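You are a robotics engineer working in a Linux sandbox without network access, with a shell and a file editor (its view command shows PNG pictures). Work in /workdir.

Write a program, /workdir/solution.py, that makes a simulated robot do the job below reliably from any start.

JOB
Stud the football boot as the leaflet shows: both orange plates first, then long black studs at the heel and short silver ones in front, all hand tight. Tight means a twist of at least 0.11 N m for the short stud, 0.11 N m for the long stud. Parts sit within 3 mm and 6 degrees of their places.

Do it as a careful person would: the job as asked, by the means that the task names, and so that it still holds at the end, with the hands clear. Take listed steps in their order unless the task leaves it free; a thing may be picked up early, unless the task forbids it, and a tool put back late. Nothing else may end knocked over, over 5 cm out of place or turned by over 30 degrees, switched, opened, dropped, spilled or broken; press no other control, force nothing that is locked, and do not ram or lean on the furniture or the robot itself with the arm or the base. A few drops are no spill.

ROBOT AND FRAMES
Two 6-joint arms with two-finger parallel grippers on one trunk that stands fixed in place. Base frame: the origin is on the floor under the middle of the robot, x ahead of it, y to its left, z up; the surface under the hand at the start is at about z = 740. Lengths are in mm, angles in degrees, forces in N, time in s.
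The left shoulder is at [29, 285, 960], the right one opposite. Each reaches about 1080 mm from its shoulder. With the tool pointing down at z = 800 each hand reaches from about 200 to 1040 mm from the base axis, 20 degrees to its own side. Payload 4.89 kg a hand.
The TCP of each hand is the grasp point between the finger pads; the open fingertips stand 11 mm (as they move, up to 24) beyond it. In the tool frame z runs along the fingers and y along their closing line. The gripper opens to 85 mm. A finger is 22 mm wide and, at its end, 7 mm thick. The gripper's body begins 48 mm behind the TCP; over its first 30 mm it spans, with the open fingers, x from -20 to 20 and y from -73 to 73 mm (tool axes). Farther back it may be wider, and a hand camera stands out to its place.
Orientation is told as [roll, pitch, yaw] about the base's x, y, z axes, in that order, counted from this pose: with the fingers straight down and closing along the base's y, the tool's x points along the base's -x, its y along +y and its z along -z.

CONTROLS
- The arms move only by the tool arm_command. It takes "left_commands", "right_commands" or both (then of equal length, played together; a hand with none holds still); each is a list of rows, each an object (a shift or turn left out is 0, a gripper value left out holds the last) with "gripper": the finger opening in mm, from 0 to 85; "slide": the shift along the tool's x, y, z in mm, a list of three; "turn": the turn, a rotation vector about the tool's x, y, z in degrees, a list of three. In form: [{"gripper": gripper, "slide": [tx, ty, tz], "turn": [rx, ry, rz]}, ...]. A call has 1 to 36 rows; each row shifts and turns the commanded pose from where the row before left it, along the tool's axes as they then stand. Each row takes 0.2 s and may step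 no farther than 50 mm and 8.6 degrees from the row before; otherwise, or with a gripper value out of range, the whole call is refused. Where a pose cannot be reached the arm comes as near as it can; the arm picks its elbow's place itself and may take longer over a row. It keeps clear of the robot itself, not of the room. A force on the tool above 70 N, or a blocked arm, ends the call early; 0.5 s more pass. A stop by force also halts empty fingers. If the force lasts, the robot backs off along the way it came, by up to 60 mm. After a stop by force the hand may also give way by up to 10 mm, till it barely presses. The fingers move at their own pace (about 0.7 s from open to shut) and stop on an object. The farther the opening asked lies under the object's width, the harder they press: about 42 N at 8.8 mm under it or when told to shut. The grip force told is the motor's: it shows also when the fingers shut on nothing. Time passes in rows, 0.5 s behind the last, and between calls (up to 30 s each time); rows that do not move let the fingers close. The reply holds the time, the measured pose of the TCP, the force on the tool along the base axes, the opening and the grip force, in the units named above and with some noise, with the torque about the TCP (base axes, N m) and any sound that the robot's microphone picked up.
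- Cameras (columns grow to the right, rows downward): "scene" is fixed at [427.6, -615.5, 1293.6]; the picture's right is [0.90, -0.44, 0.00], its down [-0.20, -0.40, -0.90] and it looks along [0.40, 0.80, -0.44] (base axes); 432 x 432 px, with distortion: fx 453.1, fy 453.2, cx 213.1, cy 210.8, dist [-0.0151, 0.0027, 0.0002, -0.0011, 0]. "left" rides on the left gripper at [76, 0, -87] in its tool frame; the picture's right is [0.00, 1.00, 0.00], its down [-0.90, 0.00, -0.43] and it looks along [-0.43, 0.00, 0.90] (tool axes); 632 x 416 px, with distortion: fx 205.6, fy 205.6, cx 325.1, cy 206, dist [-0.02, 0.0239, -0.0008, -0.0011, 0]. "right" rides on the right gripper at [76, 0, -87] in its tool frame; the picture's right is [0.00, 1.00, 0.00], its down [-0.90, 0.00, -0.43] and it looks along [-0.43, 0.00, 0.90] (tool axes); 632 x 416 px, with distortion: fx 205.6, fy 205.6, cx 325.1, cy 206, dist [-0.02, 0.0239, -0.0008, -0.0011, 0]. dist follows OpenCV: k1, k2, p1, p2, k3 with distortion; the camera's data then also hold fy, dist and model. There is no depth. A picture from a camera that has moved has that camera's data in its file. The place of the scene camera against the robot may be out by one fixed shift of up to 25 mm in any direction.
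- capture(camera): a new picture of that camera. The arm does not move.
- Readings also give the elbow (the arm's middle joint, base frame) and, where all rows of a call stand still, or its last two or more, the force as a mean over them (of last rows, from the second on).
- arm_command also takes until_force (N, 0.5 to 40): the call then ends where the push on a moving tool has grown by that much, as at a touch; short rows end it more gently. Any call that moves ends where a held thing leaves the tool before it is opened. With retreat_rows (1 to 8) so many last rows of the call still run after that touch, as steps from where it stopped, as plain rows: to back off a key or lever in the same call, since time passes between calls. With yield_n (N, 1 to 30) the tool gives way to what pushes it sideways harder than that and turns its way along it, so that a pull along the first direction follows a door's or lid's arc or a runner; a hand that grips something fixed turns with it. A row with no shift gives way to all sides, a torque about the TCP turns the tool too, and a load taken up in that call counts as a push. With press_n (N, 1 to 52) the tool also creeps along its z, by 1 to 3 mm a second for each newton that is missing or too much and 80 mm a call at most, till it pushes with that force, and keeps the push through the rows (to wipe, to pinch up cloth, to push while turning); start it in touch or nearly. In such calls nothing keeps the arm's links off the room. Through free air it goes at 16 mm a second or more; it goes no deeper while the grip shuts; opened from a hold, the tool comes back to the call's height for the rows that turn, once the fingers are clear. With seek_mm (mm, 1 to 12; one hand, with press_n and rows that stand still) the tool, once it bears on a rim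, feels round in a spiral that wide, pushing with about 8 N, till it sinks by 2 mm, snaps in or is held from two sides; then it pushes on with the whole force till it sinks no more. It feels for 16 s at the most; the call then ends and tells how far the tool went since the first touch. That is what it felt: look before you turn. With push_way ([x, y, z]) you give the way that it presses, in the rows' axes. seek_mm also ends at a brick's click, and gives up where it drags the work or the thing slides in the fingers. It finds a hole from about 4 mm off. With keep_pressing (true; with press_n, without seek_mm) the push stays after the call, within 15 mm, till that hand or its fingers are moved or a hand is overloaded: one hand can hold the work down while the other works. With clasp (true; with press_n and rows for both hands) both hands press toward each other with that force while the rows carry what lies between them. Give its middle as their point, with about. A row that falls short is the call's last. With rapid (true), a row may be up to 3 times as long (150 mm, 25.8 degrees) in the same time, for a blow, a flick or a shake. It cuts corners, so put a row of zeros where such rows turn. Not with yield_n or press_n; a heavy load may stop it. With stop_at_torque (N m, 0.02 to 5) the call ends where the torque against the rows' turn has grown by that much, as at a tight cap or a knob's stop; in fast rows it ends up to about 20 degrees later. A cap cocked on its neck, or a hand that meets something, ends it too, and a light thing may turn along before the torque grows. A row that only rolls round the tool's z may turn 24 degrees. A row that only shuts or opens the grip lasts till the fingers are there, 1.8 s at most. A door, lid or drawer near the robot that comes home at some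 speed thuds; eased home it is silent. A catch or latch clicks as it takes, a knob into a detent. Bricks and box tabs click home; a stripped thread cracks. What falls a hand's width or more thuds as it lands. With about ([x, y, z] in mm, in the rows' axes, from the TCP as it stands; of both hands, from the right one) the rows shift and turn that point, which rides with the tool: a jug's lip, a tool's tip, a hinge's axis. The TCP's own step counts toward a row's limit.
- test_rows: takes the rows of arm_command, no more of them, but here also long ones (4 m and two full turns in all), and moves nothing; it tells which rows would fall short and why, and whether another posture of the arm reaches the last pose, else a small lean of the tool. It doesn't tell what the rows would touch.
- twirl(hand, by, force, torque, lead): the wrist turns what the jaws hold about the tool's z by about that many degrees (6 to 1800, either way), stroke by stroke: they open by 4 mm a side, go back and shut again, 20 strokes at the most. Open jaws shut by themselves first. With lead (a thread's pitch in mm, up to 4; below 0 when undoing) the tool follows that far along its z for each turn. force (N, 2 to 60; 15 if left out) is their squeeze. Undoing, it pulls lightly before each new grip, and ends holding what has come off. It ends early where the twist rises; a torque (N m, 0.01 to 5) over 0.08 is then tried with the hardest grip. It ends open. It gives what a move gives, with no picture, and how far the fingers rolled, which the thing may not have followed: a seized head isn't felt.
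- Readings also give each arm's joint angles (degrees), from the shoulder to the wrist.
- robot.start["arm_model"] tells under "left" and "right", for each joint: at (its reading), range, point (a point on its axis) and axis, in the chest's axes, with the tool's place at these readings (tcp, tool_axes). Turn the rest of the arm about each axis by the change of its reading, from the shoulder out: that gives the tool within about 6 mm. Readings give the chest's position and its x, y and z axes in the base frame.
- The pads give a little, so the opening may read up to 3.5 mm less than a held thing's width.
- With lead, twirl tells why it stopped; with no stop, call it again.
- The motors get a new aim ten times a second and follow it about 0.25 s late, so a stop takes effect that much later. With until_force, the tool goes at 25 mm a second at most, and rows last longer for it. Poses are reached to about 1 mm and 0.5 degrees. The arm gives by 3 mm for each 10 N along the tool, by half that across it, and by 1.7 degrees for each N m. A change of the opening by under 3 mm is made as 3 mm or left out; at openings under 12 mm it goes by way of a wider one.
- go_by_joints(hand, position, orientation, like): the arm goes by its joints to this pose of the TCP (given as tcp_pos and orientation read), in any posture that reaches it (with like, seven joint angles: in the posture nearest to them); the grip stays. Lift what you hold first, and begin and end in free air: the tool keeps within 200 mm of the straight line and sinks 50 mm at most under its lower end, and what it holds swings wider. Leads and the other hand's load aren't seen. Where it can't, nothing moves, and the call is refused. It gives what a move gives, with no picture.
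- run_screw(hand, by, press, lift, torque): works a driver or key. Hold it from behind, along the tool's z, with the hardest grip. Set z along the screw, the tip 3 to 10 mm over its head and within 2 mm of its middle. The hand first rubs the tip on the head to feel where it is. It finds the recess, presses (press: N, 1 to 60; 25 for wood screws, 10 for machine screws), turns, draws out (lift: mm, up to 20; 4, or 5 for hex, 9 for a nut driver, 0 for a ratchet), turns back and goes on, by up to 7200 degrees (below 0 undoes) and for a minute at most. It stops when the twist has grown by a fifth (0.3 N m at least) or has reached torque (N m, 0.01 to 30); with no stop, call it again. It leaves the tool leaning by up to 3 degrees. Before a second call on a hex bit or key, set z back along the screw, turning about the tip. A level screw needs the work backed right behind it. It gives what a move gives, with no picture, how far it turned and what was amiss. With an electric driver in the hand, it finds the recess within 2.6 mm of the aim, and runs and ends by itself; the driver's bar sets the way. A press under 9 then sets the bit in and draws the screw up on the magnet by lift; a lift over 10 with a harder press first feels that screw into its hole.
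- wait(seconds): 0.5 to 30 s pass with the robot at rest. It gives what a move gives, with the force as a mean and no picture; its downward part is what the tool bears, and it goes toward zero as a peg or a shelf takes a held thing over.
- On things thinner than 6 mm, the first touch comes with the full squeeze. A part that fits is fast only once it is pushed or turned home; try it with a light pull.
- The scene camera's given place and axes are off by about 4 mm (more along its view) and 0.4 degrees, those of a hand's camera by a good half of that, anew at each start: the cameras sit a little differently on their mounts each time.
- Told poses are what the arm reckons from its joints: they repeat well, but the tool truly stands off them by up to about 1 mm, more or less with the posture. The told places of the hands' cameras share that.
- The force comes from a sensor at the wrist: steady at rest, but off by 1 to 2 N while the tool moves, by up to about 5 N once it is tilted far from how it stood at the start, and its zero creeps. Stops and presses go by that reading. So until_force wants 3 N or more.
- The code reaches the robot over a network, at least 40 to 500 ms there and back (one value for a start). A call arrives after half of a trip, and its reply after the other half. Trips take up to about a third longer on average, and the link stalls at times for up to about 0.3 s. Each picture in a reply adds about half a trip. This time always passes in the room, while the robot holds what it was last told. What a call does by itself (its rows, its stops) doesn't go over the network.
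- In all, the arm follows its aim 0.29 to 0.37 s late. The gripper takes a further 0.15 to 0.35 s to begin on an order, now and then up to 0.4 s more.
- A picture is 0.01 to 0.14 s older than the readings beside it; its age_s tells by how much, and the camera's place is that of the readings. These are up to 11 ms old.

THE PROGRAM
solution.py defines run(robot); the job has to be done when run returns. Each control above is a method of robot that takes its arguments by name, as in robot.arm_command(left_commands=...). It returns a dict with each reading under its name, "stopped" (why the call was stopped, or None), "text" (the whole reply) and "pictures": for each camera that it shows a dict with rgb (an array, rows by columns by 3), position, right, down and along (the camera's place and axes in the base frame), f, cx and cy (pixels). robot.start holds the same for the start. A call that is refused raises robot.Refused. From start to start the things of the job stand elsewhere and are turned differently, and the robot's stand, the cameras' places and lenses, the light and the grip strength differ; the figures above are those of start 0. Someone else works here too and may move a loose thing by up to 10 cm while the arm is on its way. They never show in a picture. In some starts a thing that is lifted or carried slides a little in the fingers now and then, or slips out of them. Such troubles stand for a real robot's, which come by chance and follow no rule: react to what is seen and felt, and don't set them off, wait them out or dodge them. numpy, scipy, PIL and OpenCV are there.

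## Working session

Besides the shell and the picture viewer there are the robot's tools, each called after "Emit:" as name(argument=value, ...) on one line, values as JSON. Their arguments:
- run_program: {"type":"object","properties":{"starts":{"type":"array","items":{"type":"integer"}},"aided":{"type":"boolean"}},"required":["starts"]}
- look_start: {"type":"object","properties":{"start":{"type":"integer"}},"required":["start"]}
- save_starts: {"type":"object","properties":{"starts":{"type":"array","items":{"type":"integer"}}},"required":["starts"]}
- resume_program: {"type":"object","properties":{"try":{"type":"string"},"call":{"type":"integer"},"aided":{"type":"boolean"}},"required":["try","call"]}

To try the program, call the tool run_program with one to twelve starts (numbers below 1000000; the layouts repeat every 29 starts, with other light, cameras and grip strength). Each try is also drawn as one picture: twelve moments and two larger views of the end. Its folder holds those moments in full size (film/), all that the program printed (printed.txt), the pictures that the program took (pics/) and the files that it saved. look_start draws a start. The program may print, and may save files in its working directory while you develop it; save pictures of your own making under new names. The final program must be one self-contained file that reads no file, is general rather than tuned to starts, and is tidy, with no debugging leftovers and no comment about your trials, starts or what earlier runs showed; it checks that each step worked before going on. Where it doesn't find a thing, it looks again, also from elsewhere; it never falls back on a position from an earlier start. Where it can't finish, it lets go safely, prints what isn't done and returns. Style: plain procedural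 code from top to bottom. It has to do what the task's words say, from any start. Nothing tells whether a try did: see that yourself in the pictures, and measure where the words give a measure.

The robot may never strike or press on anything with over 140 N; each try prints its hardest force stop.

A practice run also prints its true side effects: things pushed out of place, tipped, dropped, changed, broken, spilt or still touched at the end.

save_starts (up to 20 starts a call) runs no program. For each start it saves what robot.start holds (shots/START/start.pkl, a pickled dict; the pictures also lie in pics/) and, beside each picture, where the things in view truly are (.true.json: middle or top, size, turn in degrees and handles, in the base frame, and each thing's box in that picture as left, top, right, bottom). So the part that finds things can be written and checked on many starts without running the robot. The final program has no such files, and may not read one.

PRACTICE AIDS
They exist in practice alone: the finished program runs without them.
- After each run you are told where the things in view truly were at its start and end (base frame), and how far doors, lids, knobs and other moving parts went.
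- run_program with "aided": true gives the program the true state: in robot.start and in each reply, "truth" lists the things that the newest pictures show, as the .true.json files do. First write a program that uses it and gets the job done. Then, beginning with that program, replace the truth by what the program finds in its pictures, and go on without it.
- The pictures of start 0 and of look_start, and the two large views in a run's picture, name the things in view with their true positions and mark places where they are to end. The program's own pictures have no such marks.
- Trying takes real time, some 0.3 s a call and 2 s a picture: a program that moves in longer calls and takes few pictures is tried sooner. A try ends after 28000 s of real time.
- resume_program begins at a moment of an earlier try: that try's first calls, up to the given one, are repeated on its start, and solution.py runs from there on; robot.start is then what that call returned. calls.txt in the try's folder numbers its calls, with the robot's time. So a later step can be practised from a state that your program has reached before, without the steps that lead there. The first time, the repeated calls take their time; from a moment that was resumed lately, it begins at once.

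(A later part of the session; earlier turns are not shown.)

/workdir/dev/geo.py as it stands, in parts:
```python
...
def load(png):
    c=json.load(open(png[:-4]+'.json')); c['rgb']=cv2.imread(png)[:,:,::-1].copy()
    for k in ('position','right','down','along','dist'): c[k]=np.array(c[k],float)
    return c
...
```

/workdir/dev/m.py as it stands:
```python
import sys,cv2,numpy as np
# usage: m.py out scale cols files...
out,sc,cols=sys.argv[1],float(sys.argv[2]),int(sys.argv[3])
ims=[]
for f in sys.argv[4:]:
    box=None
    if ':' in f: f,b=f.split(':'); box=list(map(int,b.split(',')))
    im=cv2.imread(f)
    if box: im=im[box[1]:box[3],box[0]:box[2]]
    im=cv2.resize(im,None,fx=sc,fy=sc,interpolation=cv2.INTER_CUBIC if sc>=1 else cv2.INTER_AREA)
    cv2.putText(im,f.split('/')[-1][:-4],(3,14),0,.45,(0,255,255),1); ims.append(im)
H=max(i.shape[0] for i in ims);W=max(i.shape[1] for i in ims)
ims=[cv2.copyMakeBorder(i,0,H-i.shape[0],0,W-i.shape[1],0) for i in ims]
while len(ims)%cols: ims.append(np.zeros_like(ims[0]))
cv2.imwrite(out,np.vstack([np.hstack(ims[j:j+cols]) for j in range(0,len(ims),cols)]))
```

```bash
cd /workdir && cat src/40_studs_seen.py src/50_search.py; cat dev/t3.py dev/t9.py dev/fails.py /tmp/e1.py; ls runs | tail -30
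```

```text
# ---------------------------------------------------------------- finding studs
# A stud's pose is that of a hand whose fingers point along its thread, with the TCP
# in the middle of its flange's underside.

def stud_middle(kind, pose):
    return pose[:3] + STUD_LENGTH[kind] / 2 * upright(*pose[3:])


def stud_edges(kind, axes, toward):
    """Edges of studs with these axes, seen from one direction: their points about the
    stud's middle, their normals and their lengths."""
    length = STUD_LENGTH[kind]
    heights, radii = np.array([0.2, 9.5, length - 0.9]) - length / 2, np.array([9.8, 8.7, 6.5])
    across = unit(np.cross(toward, [0.6, 0.8, 0.01]))
    ring = circle(1.0, 24) @ np.array([across, np.cross(toward, across), toward])
    axes = axes[:, None]
    slope = (ring * axes).sum(-1, keepdims=True)
    radial = ring - slope * axes
    widest = (heights * slope + radii * np.linalg.norm(radial, axis=-1, keepdims=True)).argmax(-1)[..., None]
    radial = unit(radial + 1e-6 * across)
    facing = axes @ toward
    face = np.where(facing > 0, 2, 0)[..., None]
    outline = heights[widest] * axes + radii[widest] * radial
    rim = heights[face] * axes + radii[face] * radial
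    stub = (heights[0] - 2.8) * axes + 2.6 * ring
    points, normals, lengths = [], [], []
    for corners, weight in ((outline, 1.0), (rim, 0.5 * (widest != face)[..., 0] * (abs(facing) > 0.2)),
                            (stub, 1.0 * (facing < 0.15))):
        chord = np.roll(corners, -1, 1) - corners
        for share in (0.17, 0.5, 0.83) if corners is outline else (0.5,):
            points.append(corners + share * chord)
            normals.append(np.broadcast_to(unit(ring + np.roll(ring, -1, 0)), corners.shape))
            lengths.append(weight * np.linalg.norm(np.cross(chord, toward), axis=-1) / (3 if corners is outline else 1))
    return np.hstack(points), np.hstack(normals), np.hstack(lengths)


def edge_maps(view, centre):
    """A patch round a point, enlarged: how much each pixel is an edge, for 12 directions."""
    corner = project(view, centre) - PATCH / 2 / ZOOM
    warp = np.column_stack([ZOOM * np.eye(2), -ZOOM * corner])
    logs = np.log(cv2.warpAffine(view["rgb"], warp, (PATCH, PATCH), flags=cv2.INTER_CUBIC,
                                 borderMode=cv2.BORDER_REPLICATE).clip(4) + 8)
    down, right = np.gradient(blur(logs, 0.55 * ZOOM) * ZOOM, axis=(0, 1))
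    down, right = (rise + 1.5 * (rise - rise.mean(2, keepdims=True)) for rise in (down, right))
    rises = np.array([np.linalg.norm(right * c + down * s, axis=2) for c, s, _ in circle(1.0, 24)[:12].astype(np.float32)])
    strength = np.tanh(rises / (0.1 + 3 * np.median(rises[0])))
    visible = cv2.warpAffine(past_hand(view), warp, (PATCH, PATCH))
    return corner, (strength - 0.5 * np.roll(strength, 6, 0) - 0.2) * visible


def stud_scores(view, maps, kind, axes, middles):
    """The length of edge that the view confirms, for each axis and each place of the middle."""
    corner, strength = maps
    centre = middles.mean(0)
    points, normals, lengths = stud_edges(kind, axes, unit(view["position"] - centre))
    pixels = project(view, centre + points)
    outward = project(view, centre + points + 0.1 * normals) - pixels
    directions = np.round(np.arctan2(outward[..., 1], outward[..., 0]) * 12 / np.pi).astype(int) % 12
    shifts = (project(view, middles) - project(view, centre))[:, None]
    scores = []
    for edge, direction, length in zip(pixels - corner, directions, lengths):
        at = np.clip(np.round((edge + shifts) * ZOOM).astype(int), 0, PATCH - 1)
        scores.append(strength[direction, at[..., 1], at[..., 0]] @ length)
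    return np.array(scores)


def lattice(reach, step, rise=0.0):
    level, upright = np.arange(-reach, reach + 1e-6, step), np.arange(-rise, rise + 1e-6, step)
    return np.array(list(itertools.product(level, level, upright)))


def fit_stud(views, kind, middle, tilts, reach, rise, yaws=np.arange(0, 360, 15.0)):
    """For each tilt, the stud's best pose near this middle and its score; the best comes first."""
    maps = [edge_maps(view, middle) for view in views]
    fits = []
    for tilt in tilts:
        place, turns = middle, yaws if tilt % 180 else yaws[:1]
        for shifts in (lattice(reach, min(1.5, reach / 3), rise), lattice(1.5, 0.5, min(rise, 1.5)),
                       lattice(0.4, 0.2, min(rise, 0.4))):
            axes = upright(turns, np.full(len(turns), tilt))
            scores = sum(stud_scores(view, found, kind, axes, place + shifts) for view, found in zip(views, maps))
            turn, shift = np.unravel_index(scores.argmax(), scores.shape)
            place, yaw = place + shifts[shift], turns[turn]
            turns = yaw + np.arange(-12, 13, 3.0) if len(turns) > 1 else turns
        fits.append((scores.max() / len(views), np.append(place - STUD_LENGTH[kind] / 2 * axes[turn], [yaw, tilt])))
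    return sorted(fits, key=lambda fit: -fit[0])


def stud_kind(views, middle):
    """Silver studs are short and black ones long."""
    around = middle + lattice(4.5, 1.5, 0.0)
    pale = [np.percentile(sample(view["rgb"][..., 2], project(view, around)), 65) for view in views]
    return "short" if np.mean(pale) > 72 else "long"


def stud_spots(view, level):
    """Small pale or dark things on the table or on the sole: how well a stud fits them, their kind and their middle."""
    step, on_sole = 1.5, level > BOARD
    visible = past_hand(view) - past_boot(view) if on_sole else past_boot(view)
    layers, points = from_above(view, np.dstack([blur(view["rgb"], 0.5), visible]), level + 8, step)
    logs = np.log(layers[..., :3] + 6)
    wide, narrow = (cv2.getStructuringElement(cv2.MORPH_ELLIPSE, (size, size)) for size in (23, 5))
    wood = blur((logs[..., 0] - logs[..., 2] > 0.4).astype(np.float32), 14) > 0.45
    allowed = cv2.erode(layers[..., 3], narrow, iterations=2) > 0.5
    fitted = SOCKETS[list(STATE["turned"])] if on_sole else BOLTS
    spots = []
    for contrast in (cv2.morphologyEx(logs[..., 2], cv2.MORPH_TOPHAT, wide),
                     cv2.morphologyEx(logs.max(2), cv2.MORPH_BLACKHAT, wide)):
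        contrast = blur(cv2.morphologyEx(contrast, cv2.MORPH_OPEN, narrow), 2.5)
        peaks = (contrast == cv2.dilate(contrast, wide)) & (contrast > (0.15 if on_sole else 0.3)) & allowed
        for row, column in np.argwhere(peaks):
            height = level + 8 if on_sole or wood[row, column] else TABLE + 10
            middle = on_level(view, project(view, points[row, column]), height)[0]
            before_leaflet = (middle - STATE["boot"][:3]) @ heading(STATE["boot"][3] + 90) < 163
            if before_leaflet and all(distance(middle, place) > 11 + 4 * on_sole for place in on_boot(at_height(fitted, 0))):
                kind = stud_kind([view], middle)
                score = fit_stud([view], kind, middle, (STANDING, LYING), 6, 0, np.arange(0, 360, 30.0))[0][0]
                spots.append((score, kind, middle))
    return sorted([spot for spot in spots if spot[0] > 21], key=lambda spot: -spot[0])


def is_wood(views, points):
    """Whether the points look like wood or a plate in all of the views that show them."""
    seen, warm = np.zeros(len(points), bool), np.ones(len(points), bool)
    for view in views:
        pixels = project(view, points)
        shown = sample(past_boot(view), pixels) > 0.5
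        seen, warm = seen | shown, warm & (~shown | (sample(sum(tints(view)), pixels) > 0.42))
    return seen & warm


# ---------------------------------------------------------------- searching

def look_from(hand, pose):
    travel(hand, [within_reach(hand, pose)], 85)
    return look(hand)


def find_boot():
    for hand, y, z in (("left", 200, 1080), ("right", -100, 1080), ("left", 380, 1060), ("right", 60, 1040),
                       ("left", 60, 1040), ("right", -300, 1060)):
        boot = boot_in(look_from(hand, np.array([700, y, z, 0, 15.0])))
        if boot is not None:
            STATE["boot"] = boot
            for hand in HANDS:
                measure_boot(hand)
            return True
    raise Trouble("no picture shows the boot's sockets")


def measure_boot(hand):
    """Measure the boot as this hand sees it."""
    middle = on_boot([[-57, 0, 945]])[0]
    views = [look_from(hand, np.append(middle + 35 * heading(yaw), [yaw, 0]))
             for yaw in ahead_at(hand, middle) + np.array([135, 45, -45, -135])]
    boot, camera_shift, quality = fit_sockets(views, STATE["boot"])
    if quality < 0.2:
        raise Trouble("its sockets do not show from near by")
    STATE["boot"] = STATE["boots"][hand] = boot
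    STATE["mount"][hand][:2] += camera_shift


def overviews(near):
    """Pictures of the table from one lookout after another, the nearest to this point first."""
    places = on_boot(at_height(LOOKOUTS, 1000))
    choices = itertools.product(range(len(places)), (0, 150, -150))
    for index, turn in sorted(choices, key=lambda choice: distance(places[choice[0]], near) + abs(choice[1])):
        hand = "left" if LOOKOUTS[index, 0] < -100 else "right"
        STATE["overview"] = look_from(hand, np.append(places[index], [ahead_at(hand, places[index]) + turn, 0]))
        yield STATE["overview"]


def find_plate(name):
    """A plate's pose, wherever it lies."""
    for view in overviews(STATE["last_seen"][name]):
        for rough in plate_spots(view, name):
            pose, quality = locate_plate(view, name, rough, 9)
            if quality > 0.12 and TABLE <= pose[2] < MOUTH + 15:
                STATE["last_seen"][name] = pose[:3]
                return pose * [1, 1, 1, 1, 0]
    raise Trouble("no picture shows the %s plate" % name)


def in_sight(eye, point, cloud):
    ray = unit(eye - point)
    depth = (cloud - point) @ ray
    aside = np.linalg.norm(cloud - point - depth[:, None] * ray, axis=1)
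    return not ((depth > 12) & (depth < np.linalg.norm(eye - point)) & (aside < np.minimum(depth / 3, 14))).any()


def close_views(hand, point, cloud):
    """Two pictures of a point from near by and from directions well apart."""
    views, ahead = [], ahead_at(hand, point)
    for back, lean, turn in itertools.product((60, 95, 150, 240), (0, -15, 15, 30, -35),
                                              (0, 60, -60, 105, -105, 150, -150)):
        pose = holding(point, ahead + turn, lean, np.array([0, 0, back]))
        eye = pose[:3] + axes_of(pose) @ STATE["mount"][hand]
        apart = all(unit(eye - point) @ unit(view["position"] - point) < 0.85 for view in views)
        way = apart and in_sight(eye, point, cloud) and way_in(hand, pose, 50, cloud)
        if way:
            travel(hand, way + [pose], 50)
            views.append(look(hand))
        if len(views) == 2:
            break
    return views


def rest_height(kind, tilt):
    """How high the middle of a resting stud's flange is above the ground."""
    return {STANDING: THREAD_LENGTH, LEANING: 4.7, LYING: 9.7, HEAD_DOWN: STUD_LENGTH[kind]}[tilt]


def surroundings(views, place):
    """Points on everything near a place that a hand could run into."""
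    boards = np.append(place[:2], BOARD) + lattice(110, 2.0)
    wood = cv2.morphologyEx(is_wood(views, boards).reshape(111, 111).astype(np.uint8), cv2.MORPH_OPEN, np.ones((3, 3)))
    wood = cv2.dilate(wood, cv2.getStructuringElement(cv2.MORPH_ELLIPSE, (5, 5)))
    inner = cv2.erode(wood, np.ones((3, 3)))
    inner[::3, ::3] = 0
    studs = [stud_cloud(middle - 8 * UP) for middle in STATE["studs"] if distance(middle, place) > 16]
    return np.vstack([fixed_cloud(), boards[(wood > inner).ravel()], *studs])


def inspect_stud(overview, kind, middle):
    """From close views: the stud's pose, the height of the ground under it and what surrounds it."""
    STATE["studs"] = [other for other in STATE["studs"] if distance(other, middle) > 10]
    views = close_views(overview["hand"], middle, surroundings([overview], middle))
    if not views:
        return None
    heights = (SOLE + 12,) if middle[2] > SOLE else (TABLE + 11, BOARD + 9)
    fits = [fit for z in heights for fit in fit_stud(views, kind, on_level(overview, project(overview, middle), z)[0],
                                                     (STANDING, LEANING, LYING, HEAD_DOWN), 9, 7.5)]
    score, stud = max(fits, key=lambda fit: fit[0])
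    log("   stud", kind, r1(middle), r1(stud), [(int(p[4]), round(float(s), 1)) for s, p in fits], len(views))
    if score < 24 or stud_kind(views, stud_middle(kind, stud)) != kind:
        return None
    height = rest_height(kind, stud[4])
    rests = [(ground, ground + height) for ground in (TABLE, STAND, BOARD, SOLE, MOUTH)]
    if stud[4] == STANDING:
        rests = [(BOARD, BOARD)] + [rest for rest in rests if rest[0] != STAND or stud[2] < BOARD - 3]
    ground, z = min(rests, key=lambda rest: abs(rest[1] - stud[2]))
    if abs(z - stud[2]) > 4 and stud[2] > TABLE + height:
        ground, z = stud[2] - height, stud[2]
    middle = stud_middle(kind, shifted(stud, (z - stud[2]) * UP))
    stud = fit_stud(views, kind, middle, stud[4:], 4.5, 0, stud[3] + np.arange(-10, 11, 10))[0][1]
    return stud, ground, surroundings(views + [overview], stud)


def find_stud(kind):
    """The first loose stud of this kind that close views confirm."""
    for view in overviews(STATE["last_seen"][kind]):
        spots = stud_spots(view, SOLE) + stud_spots(view, BOARD)
        log("   spots", [(round(float(s)), k[0], r1(m, 0)) for s, k, m in spots])
        for _, seen_kind, middle in spots:
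            if seen_kind == kind and all(np.linalg.norm(middle - place) > 12 for place in STATE["no_stud"]):
                STATE["studs"] = [other for score, _, other in spots if score > 27]
                found = inspect_stud(view, kind, middle)
                if found:
                    return found
                STATE["no_stud"].append(middle)
    STATE["no_stud"] = []
    raise Trouble("no picture shows a loose %s stud" % kind)
exec(open('/workdir/dev/t2.py').read())
import re,ast
def stud_sets(run):
    out=[];cur=None
    for l in open(run+'/log.txt'):
        if l.startswith("{'name'"): cur=(ast.literal_eval(l[:l.rindex('}')+1]),[]); out.append(cur)
        m=re.match(r'#(\d+) capture',l)
        if m and cur: cur[1].append(loadv(run+'/v_%03d.pkl'%int(m[1])))
    return [o for o in out if o[1]]
def crop(v,P,h=30,s=3):
    u=project(v,np.array(P,float)).round().astype(int); im=np.pad(v['rgb'].clip(0,255).astype(np.uint8),((h,h),(h,h),(0,0)))
    return cv2.resize(im[u[1]:u[1]+2*h,u[0]:u[0]+2*h],None,fx=s,fy=s,interpolation=cv2.INTER_CUBIC),u-h
def sheet(rows,f):
    W=max(len(r) for r in rows); z=np.zeros_like(rows[0][0])
    geo.save(f,np.vstack([np.hstack(r+[z]*(W-len(r))) for r in rows]))
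def draw(v,kind,pose,P,h=30,s=3,gam=0.7):
    im,c=crop(v,P,h,s); im=(255*(im/255)**gam).astype(np.uint8)
    ax=upright(np.array([pose[3]]),np.array([pose[4]])); mid=pose[:3]+STUD_LENGTH[kind]/2*ax[0]
    pts,_,w=stud_edges(kind,ax,unit(v['position']-mid))
    for p in (project(v,mid+pts[0])[w[0]>0.05]-c+.5)*s-.5:
        x,y=p.round().astype(int)
        if 0<=x<im.shape[1] and 0<=y<im.shape[0]: im[y,x]=(0,255,0)
    return im
exec(open('/workdir/dev/t3.py').read())
for r in sorted(glob.glob('runs/013_*')):
    sets=stud_sets(r); ov=loadv(r+'/v_014.pkl'); B=STATE['boot']
    STATE.update(done=[],turned={},boots={h:B for h in HANDS},overview=ov,); STATE["studs"]=[m for s,k,m in stud_spots(ov,BOARD) if s>27]
    print(r,B)
    po=loadv(r+'/v_007.pkl'); STATE['boot']=B
    for name in PLATES:
        p=fit_plate([po],name,plate_spots(po,name)[0],[2,2,0,3,0])[0]; p[2]=760; STATE['overview']=po
        t0=time.time(); h,w=plan_plate(name,p); print('  ',name,h,bool(way_to_seat(h,fixed_cloud())),'%.1fs'%(time.time()-t0))
    STATE['done']=['forefoot','heel']; STATE['overview']=ov
    print('   strokes',[(h,round(span(a)),a[0][4]) for n in range(6) for h,a in [stroke_arc(n)]])
    for t,vs in sets:
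        kind=t['name'].split()[0]; close_views=lambda *a: vs; t0=time.time()
        f=inspect_stud(ov,kind,np.array(t['centre']))
        if f:
            h,p,w=plan_stud(kind,5 if kind=='short' else 0,*f); print('      ->',f[1],h,round(span(starting_arc(h,5 if kind=='short' else 0,fixed_cloud()))),'%.1fs'%(time.time()-t0))
    print('   free',np.array(free_places()[:2]).tolist())
exec(open('/workdir/dev/t3.py').read())
# pictures just before a given log pattern, with the planned stud drawn
ims=[]
for r in sorted(glob.glob(sys.argv[1])):
    L=open(r+'/log.txt').read().split('\n'); stud=None; n=None
    for i,l in enumerate(L):
        m=re.match(r'#(\d+) capture',l)
        if m: n=int(m[1])
        if l.startswith('   stud '):
            kind=l.split()[1]; stud=np.array(ast.literal_eval(re.findall(r'\[[^\[\]]*\]',l)[1]))
        if re.search(sys.argv[2],l) and stud is not None:
            v=loadv(r+'/v_%03d.pkl'%n); im=draw(v,kind,stud,stud_middle(kind,stud),h=48,s=2,gam=0.6)
            T=[t for t in v['truth'] if 'stud' in t['name'] and distance(t['centre'],stud)<20]
            print(r[-8:],n,r1(stud),[(t['centre'],t['tilt']) for t in T],L[i-1][:90])
            cv2.putText(im,'%s %d'%(r[-3:],n),(2,12),0,.4,(255,255,0)); ims.append(im)
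sheet([ims[i:i+9] for i in range(0,len(ims),9)],'v/a.png')
import numpy as np
def run(robot):
    hand = "left" if robot.start["left_tcp_pos"][2] < 1000 else "right"
    LOG = open("log.txt", "w")
    def log(*a): print(*a, file=LOG); LOG.flush()
    S = {}
    def cmd(rows, **kw):
        r = S["r"] = robot.arm_command(**{hand + "_commands": rows}, **kw); return r
    def st():
        r = S["r"]
        return "z%.1f yaw%.1f F%s Tz%.3f g%.1f %s" % (r[hand + "_tcp_pos"][2], r[hand + "_orientation"][2], r[hand + "_ft_force"], r[hand + "_ft_torque"][2], r[hand + "_finger_gap"], (r["stopped"] or "")[:70])
    def yaw():
        t = robot.capture(camera=hand).get("truth", [])
        return [(x["yaw"], x["centre"][2]) for x in t if "stud" in x["name"] and x["centre"][2] > 895]
    def down(z):
        d = S["r"][hand + "_tcp_pos"][2] - z
        cmd([{"slide": [0, 0, d / 4]}] * 4 + [{}])
    cmd([{}]); log("start", st(), yaw())
    def stroke(z, step, n, every=None, **kw):
        y0 = S["r"][hand + "_orientation"][2]
        down(z); log(" down", st()); cmd([{"gripper": 0}]); log(" shut", st())
        if every:
            for k in range(n // every):
                cmd([{"turn": [0, 0, step]}] * every, **kw); log("  ", st(), yaw())
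        else:
            cmd([{"turn": [0, 0, step]}] * n, **kw); log(" turned", st())
        cmd([{"gripper": 24}])
        back = (y0 - S["r"][hand + "_orientation"][2] + 1) % 360 - 1
        m = int(back // 20) + 1
        cmd([{"slide": [0, 0, -3]}] + [{"turn": [0, 0, -back / m]}] * m + [{}])
        log("stroke", z, step, n, kw, "->", yaw())
    stroke(923.7, 2.5, 24, 2)
    stroke(923.7, 2.5, 16)
    stroke(923.7, 20, 3)
    stroke(920.5, 2.5, 16, 2)
    stroke(920.5, 20, 3)
    stroke(920.5, 1, 30)
    stroke(920.5, 20, 3)
    stroke(920.5, 8, 6, press_n=20)
    stroke(920.5, 8, 6, press_n=40)
011_start0
012_start0
013_start31
013_start32
013_start33
013_start36
013_start40
013_start46
014_start38
014_start58
014_start60
014_start69
015_start58
015_start60
015_start69
016_start60
017_start58
018_start87
018_start88
018_start89
018_start90
018_start91
018_start92
018_start93
018_start94
018_start95
018_start96
018_start97
018_start98
019_start96
```

```bash
cd /workdir && cat dev/t2.py; grep -n "TROUBLE\|plate \|refit\|held\|>>" runs/018_start90/log.txt | cut -c1-220 | head -40
```

```text
exec(open('/workdir/dev/t1.py').read().split("if __name__")[0])
def rect(view, frame, z, half, res=0.2):
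    xs=np.arange(-half[0],half[0]+1e-6,res); ys=np.arange(half[1],-half[1]-1e-6,-res)
    X,Y=np.meshgrid(xs,ys); P=placed(np.c_[X.ravel(),Y.ravel(),0*X.ravel()],[frame[0],frame[1],z,frame[3],0])
    uv=project(view,P).reshape(*X.shape,2).astype(np.float32)
    im=cv2.remap(view['rgb'],uv[...,0],uv[...,1],cv2.INTER_CUBIC).clip(0,255).astype(np.uint8)
    return im
def grid(im,half,res=0.2,step=10):
    im=im.copy()
    for x in range(-(half[0]//step)*step,half[0]+1,step):
        for y in range(-(half[1]//step)*step,half[1]+1,step):
            cv2.drawMarker(im,(int(round((x+half[0])/res)),int(round((half[1]-y)/res))),(0,255,255) if x or y else (255,0,255),0,5)
    return im
def loadv(f):
    r=pickle.load(open(f,'rb')); STATE.update(r['state']); STATE.update({'boot':np.append(STATE['boot'],0)[:5]} if 'boot' in STATE else {}); STATE['reply']=r['reply']; v=as_view(r['picture'],r['hand']); v['truth']=r['truth']; return v
36:   plate forefoot [716.2, 213.7, 760.0, -59.9, 0.0] [714.5, 212.8, 759.9, -63.9, 0.0] 0.17
44:   plate forefoot [714.5, 212.8, 760.0, -63.9, 0.0] [714.5, 212.3, 759.8, -63.7, 1.5] 0.2
45:   refit forefoot [0.0, -0.66, 0.0, 0.25, 0.0] 0.2
50:#44 t92.8 r n18  [733.4, 132.7, 965.3] [0.0, 0.3, 109.3] F [0.2, -0.5, -0.2] T [0.07, 0.0, 0.0] g 0.0 24.4 STOP stopped in row 12 (right hand): the held thing left the tool; the commanded pose is now the measured one
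51:    >> heard: thud
52:TROUBLE The forefoot plate stopped in row 12 (right hand): the held thing left the tool; the commanded pose is now the measured one
60:   plate forefoot [586.3, 153.5, 740.0, -29.9, 0.0] [587.8, 144.1, 759.2, -28.2, 5.5] 0.29
67:   plate forefoot [588.0, 143.7, 760.0, -26.7, 0.0] [587.8, 148.6, 751.4, -26.1, -0.2] 0.25
68:   refit forefoot [-0.19, 4.88, -8.62, 0.62, -0.25] 0.25
72:TROUBLE The forefoot plate the fingers missed it
79:   plate forefoot [586.3, 153.5, 740.0, -29.9, 0.0] [588.2, 143.8, 760.4, -28.4, 6.0] 0.29
86:   plate forefoot [588.2, 143.9, 760.0, -26.8, 0.0] [588.4, 148.5, 750.6, -26.3, 0.0] 0.25
87:   refit forefoot [0.19, 4.59, -9.38, 0.5, 0.0] 0.25
91:TROUBLE The forefoot plate the fingers missed it
98:   plate forefoot [586.3, 153.5, 740.0, -29.9, 0.0] [587.9, 144.6, 758.4, -28.3, 5.2] 0.29
105:   plate forefoot [588.3, 143.8, 760.0, -26.8, 0.0] [588.1, 148.5, 750.9, -26.1, -0.2] 0.25
106:   refit forefoot [-0.19, 4.69, -9.12, 0.75, -0.25] 0.25
110:TROUBLE The forefoot plate the fingers missed it
117:   plate forefoot [586.3, 153.5, 740.0, -29.9, 0.0] [588.1, 144.3, 758.9, -27.9, 5.2] 0.29
124:   plate forefoot [588.5, 143.7, 760.0, -26.7, 0.0] [588.3, 148.8, 750.8, -26.2, 0.0] 0.25
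125:   refit forefoot [-0.19, 5.06, -9.25, 0.5, 0.0] 0.25
129:TROUBLE The forefoot plate the fingers missed it
136:   plate forefoot [586.3, 153.5, 740.0, -29.9, 0.0] [588.1, 144.5, 758.6, -28.3, 5.5] 0.29
143:   plate forefoot [588.3, 143.7, 760.0, -26.6, 0.0] [588.0, 148.7, 750.9, -26.3, 0.0] 0.25
144:   refit forefoot [-0.28, 4.97, -9.12, 0.25, 0.0] 0.25
148:TROUBLE The forefoot plate the fingers missed it
155:   plate forefoot [586.3, 153.5, 740.0, -29.9, 0.0] [588.3, 144.7, 758.4, -28.2, 5.2] 0.29
162:   plate forefoot [588.5, 143.8, 760.0, -26.7, 0.0] [588.0, 148.6, 751.1, -26.2, -0.2] 0.25
163:   refit forefoot [-0.47, 4.78, -8.88, 0.5, -0.25] 0.25
167:TROUBLE The forefoot plate the fingers missed it
174:   plate forefoot [586.3, 153.5, 740.0, -29.9, 0.0] [588.0, 144.7, 758.0, -27.9, 5.0] 0.29
181:   plate forefoot [588.3, 143.6, 760.0, -26.7, 0.0] [588.0, 148.6, 751.0, -26.3, 0.0] 0.25
182:   refit forefoot [-0.28, 4.97, -9.0, 0.38, 0.0] 0.25
186:TROUBLE The forefoot plate the fingers missed it
193:   plate forefoot [586.3, 153.5, 740.0, -29.9, 0.0] [587.9, 145.1, 757.6, -28.1, 5.0] 0.29
200:   plate forefoot [588.3, 144.0, 760.0, -26.8, 0.0] [588.1, 148.7, 751.2, -26.3, 0.0] 0.25
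201:   refit forefoot [-0.19, 4.69, -8.75, 0.5, 0.0] 0.25
205:TROUBLE The forefoot plate the fingers missed it
212:   plate forefoot [586.3, 153.5, 740.0, -29.9, 0.0] [587.8, 144.3, 758.9, -28.3, 5.5] 0.29
219:   plate forefoot [588.0, 143.7, 760.0, -26.8, 0.0] [588.4, 148.6, 750.8, -26.1, 0.0] 0.25
```

```bash
cd /workdir && sed -n 25,90p runs/018_start90/log.txt | cut -c1-220
```

```text
#24 t50.0 r n14  [847.5, -23.6, 964.0] [0.0, -0.2, -25.4] F [0.6, -0.2, -0.4] T [0.05, 0.09, -0.01] g 85.1 0.0 
#25 t51.3 r n2  [853.7, -21.9, 944.3] [-0.1, -0.2, -25.4] F [0.2, -0.5, -0.3] T [0.07, 0.02, 0.0] g 85.1 0.0 
#26 capture right
#27 t55.2 r n14  [848.2, -25.1, 964.5] [0.3, 0.0, -115.4] F [0.2, -0.3, -0.6] T [0.05, 0.03, 0.0] g 85.1 0.1 
#28 t56.5 r n2  [854.4, -23.0, 943.7] [0.3, 0.0, -115.4] F [-0.1, 0.3, 0.1] T [-0.02, -0.02, 0.01] g 85.1 0.1 
#29 capture right
   boot [872.58, -48.14, -1.12, -89.93, 0.0, -0.25, 0.0] 0.67 [3.0, 3.0, 4.0, 4.0, 3.0, 3.0]
#30 t61.7 r n17  [499.4, -398.2, 1079.9] [0.1, 0.0, 0.1] F [0.6, 0.5, -0.5] T [-0.06, 0.07, -0.04] g 85.1 0.1 
#31 t64.8 l n11  [812.2, 261.4, 1000.5] [-0.2, 0.0, -1.7] F [-0.1, -0.3, 0.6] T [0.04, 0.01, 0.03] g 85.1 0.0 
#32 t66.0 l n2  [812.1, 261.7, 1000.5] [-0.2, -0.1, -1.7] F [-0.3, -0.1, 0.2] T [0.01, -0.04, 0.02] g 85.1 0.1 
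#33 capture left
   plate forefoot [716.2, 213.7, 760.0, -59.9, 0.0] [714.5, 212.8, 759.9, -63.9, 0.0] 0.17
   seated? [1.5, -6.38, 1.88, 3.0, 0.0] 0.02
#34 t71.1 l n11  [499.9, 399.5, 1080.2] [-0.3, -0.1, -0.2] F [0.3, -0.1, 0.1] T [0.01, 0.05, 0.01] g 85.1 0.0 
#35 t75.6 r n18  [691.3, 196.3, 964.9] [-0.1, 0.0, 115.8] F [-0.3, -0.2, 0.4] T [0.06, -0.05, 0.0] g 85.1 0.0 
#36 t77.6 r n1  [691.3, 196.1, 964.6] [0.0, -0.2, 115.8] F [0.2, -0.4, -0.2] T [0.07, 0.03, 0.0] g 32.0 0.0 
#37 t79.8 r n7  [711.5, 209.5, 844.2] [0.0, -0.2, 115.8] F [0.3, 0.1, 0.3] T [0.01, 0.03, -0.01] g 32.0 0.1 
#38 t82.0 r n3 {'until_force': 12.0} [715.2, 212.7, 820.0] [0.0, -0.2, 115.8] F [0.2, -0.4, 0.3] T [0.05, 0.01, 0.0] g 32.0 0.1 
#39 capture right
   plate forefoot [714.5, 212.8, 760.0, -63.9, 0.0] [714.5, 212.3, 759.8, -63.7, 1.5] 0.2
   refit forefoot [0.0, -0.66, 0.0, 0.25, 0.0] 0.2
#40 t84.3 r n3  [715.3, 212.7, 806.4] [0.0, -0.2, 116.3] F [0.1, 0.0, 0.1] T [0.0, 0.02, 0.02] g 32.0 0.1 
#41 t86.8 r n8 {'until_force': 4.0} [715.5, 212.7, 790.2] [0.0, -0.2, 116.3] F [0.1, 0.0, 0.0] T [0.02, 0.0, 0.01] g 32.0 0.0 
#42 t88.2 r n1  [715.5, 212.8, 790.3] [0.0, -0.2, 116.3] F [0.0, -0.5, 0.3] T [0.09, -0.01, 0.01] g 9.9 29.6 
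#43 t89.7 r n3  [715.8, 212.8, 800.3] [0.0, -0.2, 116.3] F [0.2, -0.3, -0.9] T [0.07, 0.01, 0.0] g 9.9 29.5 
#44 t92.8 r n18  [733.4, 132.7, 965.3] [0.0, 0.3, 109.3] F [0.2, -0.5, -0.2] T [0.07, 0.0, 0.0] g 0.0 24.4 STOP stopped in row 12 (right hand): the held thing left the tool; the commanded pose is now the measured one
    >> heard: thud
TROUBLE The forefoot plate stopped in row 12 (right hand): the held thing left the tool; the commanded pose is now the measured one
#45 t93.9 r n1  [733.4, 132.8, 965.3] [0.0, 0.4, 109.4] F [0.0, -0.5, 0.0] T [0.08, -0.02, -0.01] g 0.0 24.7 
#46 t94.9 r n1  [733.4, 132.8, 965.2] [0.0, 0.4, 109.4] F [-0.3, -0.2, -0.2] T [0.04, -0.07, 0.0] g 0.0 24.2 
#47 t96.6 r n1  [733.4, 132.8, 965.3] [0.0, 0.4, 109.4] F [0.0, -0.4, 0.0] T [0.07, -0.02, 0.0] g 32.0 0.0 
#48 t100.0 r n13  [681.8, 11.7, 999.8] [0.0, -0.1, 24.4] F [0.5, 0.2, 0.1] T [-0.01, 0.06, -0.01] g 32.0 0.1 
#49 t101.7 r n1  [681.7, 11.8, 999.7] [0.0, -0.1, 24.5] F [0.6, 0.0, 0.0] T [0.01, 0.08, 0.0] g 84.8 0.1 
#50 t103.0 r n2  [681.7, 11.8, 999.7] [0.0, -0.1, 24.5] F [0.4, 0.0, -0.1] T [0.01, 0.07, 0.0] g 84.8 0.0 
#51 capture right
   plate forefoot [586.3, 153.5, 740.0, -29.9, 0.0] [587.8, 144.1, 759.2, -28.2, 5.5] 0.29
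   seated? [9.0, -11.62, -4.12, -1.5, 0.0] 0.02
#52 t108.0 r n9  [587.7, 143.4, 964.9] [0.0, 0.0, -26.7] F [0.3, -0.3, 0.4] T [0.09, 0.04, 0.0] g 84.8 0.1 
#53 t110.1 r n1  [587.8, 143.3, 964.9] [0.1, 0.0, -26.7] F [0.2, -0.2, 0.1] T [0.07, 0.02, 0.01] g 31.7 0.1 
#54 t112.3 r n7  [587.4, 144.2, 844.2] [0.1, 0.0, -26.6] F [0.3, -0.2, -0.2] T [0.04, 0.03, 0.0] g 31.7 0.1 
#55 t114.6 r n3 {'until_force': 12.0} [587.3, 144.1, 820.5] [0.1, 0.0, -26.7] F [0.2, -0.2, 0.1] T [0.04, 0.03, -0.01] g 31.7 0.1 
#56 capture right
   plate forefoot [588.0, 143.7, 760.0, -26.7, 0.0] [587.8, 148.6, 751.4, -26.1, -0.2] 0.25
   refit forefoot [-0.19, 4.88, -8.62, 0.62, -0.25] 0.25
#57 t117.4 r n4  [587.4, 149.1, 798.2] [0.1, 0.0, -26.2] F [0.2, -0.7, 0.4] T [0.1, 0.03, 0.01] g 31.7 0.0 
#58 t119.8 r n8 {'until_force': 4.0} [587.6, 149.2, 781.8] [0.1, 0.0, -26.2] F [0.2, -0.2, 0.4] T [0.04, 0.02, 0.0] g 31.7 0.1 
#59 t121.4 r n1  [587.5, 149.1, 781.8] [0.1, 0.0, -26.2] F [0.3, -0.5, 0.5] T [0.07, 0.05, 0.01] g 0.0 23.7 
TROUBLE The forefoot plate the fingers missed it
#60 t123.3 r n1  [587.5, 149.1, 781.8] [0.1, 0.0, -26.2] F [0.4, -0.3, 0.7] T [0.05, 0.04, 0.0] g 8.0 0.2 
#61 t126.3 r n11  [587.6, 143.7, 965.1] [0.1, 0.0, -26.7] F [-0.3, -0.4, -0.7] T [0.08, -0.05, -0.01] g 8.0 0.1 
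#62 t129.0 r n9  [682.5, 11.6, 1000.4] [0.2, 0.0, 24.5] F [0.0, -0.4, -0.2] T [0.08, 0.0, -0.02] g 8.0 0.1 
#63 t131.1 r n1  [682.4, 11.8, 1000.2] [0.1, 0.1, 24.5] F [-0.1, -0.2, -0.5] T [0.04, -0.03, -0.02] g 85.1 0.0 
#64 t132.3 r n2  [682.4, 11.8, 1000.3] [0.1, 0.1, 24.5] F [0.0, -0.3, -0.4] T [0.06, -0.01, -0.01] g 85.1 0.0 
#65 capture right
   plate forefoot [586.3, 153.5, 740.0, -29.9, 0.0] [588.2, 143.8, 760.4, -28.4, 6.0] 0.29
   seated? [6.38, -11.53, -2.72, -1.38, 0.0] 0.02
#66 t137.2 r n9  [588.5, 143.7, 964.8] [-0.1, 0.1, -26.6] F [0.1, -0.5, 0.4] T [0.09, -0.01, 0.0] g 85.1 0.0 
#67 t139.2 r n1  [588.6, 143.7, 964.8] [0.0, 0.2, -26.6] F [0.3, -0.5, 0.4] T [0.09, 0.02, 0.0] g 32.3 0.0 
#68 t141.4 r n7  [587.7, 143.7, 844.6] [-0.1, 0.2, -26.6] F [-0.1, -0.5, 0.4] T [0.08, -0.02, 0.01] g 32.3 0.2 
#69 t143.6 r n3 {'until_force': 12.0} [588.2, 143.7, 820.4] [0.0, 0.2, -26.6] F [0.3, 0.0, 0.3] T [0.02, 0.04, 0.0] g 32.3 0.1 
#70 capture right
   plate forefoot [588.2, 143.9, 760.0, -26.8, 0.0] [588.4, 148.5, 750.6, -26.3, 0.0] 0.25
   refit forefoot [0.19, 4.59, -9.38, 0.5, 0.0] 0.25
#71 t146.3 r n4  [587.8, 148.4, 798.1] [-0.1, 0.2, -26.1] F [0.2, -0.1, 0.4] T [0.04, 0.02, 0.01] g 32.3 0.1 
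#72 t148.8 r n8 {'until_force': 4.0} [588.2, 148.3, 782.1] [-0.1, 0.2, -26.1] F [0.2, -0.2, 0.2] T [0.04, 0.02, 0.01] g 32.3 0.1 
#73 t150.2 r n1  [588.1, 148.3, 782.1] [-0.2, 0.2, -26.1] F [0.0, -0.1, 0.4] T [0.03, 0.0, 0.0] g 0.0 22.7 
```

```bash
cd /workdir && python3 dev/m.py v/a.png 1.5 1 runs/018_start90/v_051.png runs/018_start90/v_056.png; python3 - <<'E'
import pickle
r=pickle.load(open('runs/018_start90/v_056.pkl','rb'))
for t in r['truth']: 
    if 'plate' in t['name']: print(t)
E
```

```text
{'name': 'forefoot plate', 'centre': [587.0, 149.0, 748.0], 'size': [90.0, 83.0, 16.0], 'yaw': -31.0, 'tilt': 180, 'foot_top_z': [740.0, 756.0]}
{'name': 'heel plate', 'centre': [807.0, 259.0, 762.0], 'size': [44.0, 66.0, 5.0], 'yaw': -64.0, 'tilt': 0, 'foot_top_z': [760.0, 765.0]}
{'name': 'plate rest', 'centre': [755.0, 234.0, 750.0], 'size': [110.0, 200.0, 20.0], 'yaw': -64.0, 'tilt': 0, 'foot_top_z': [740.0, 760.0]}
```

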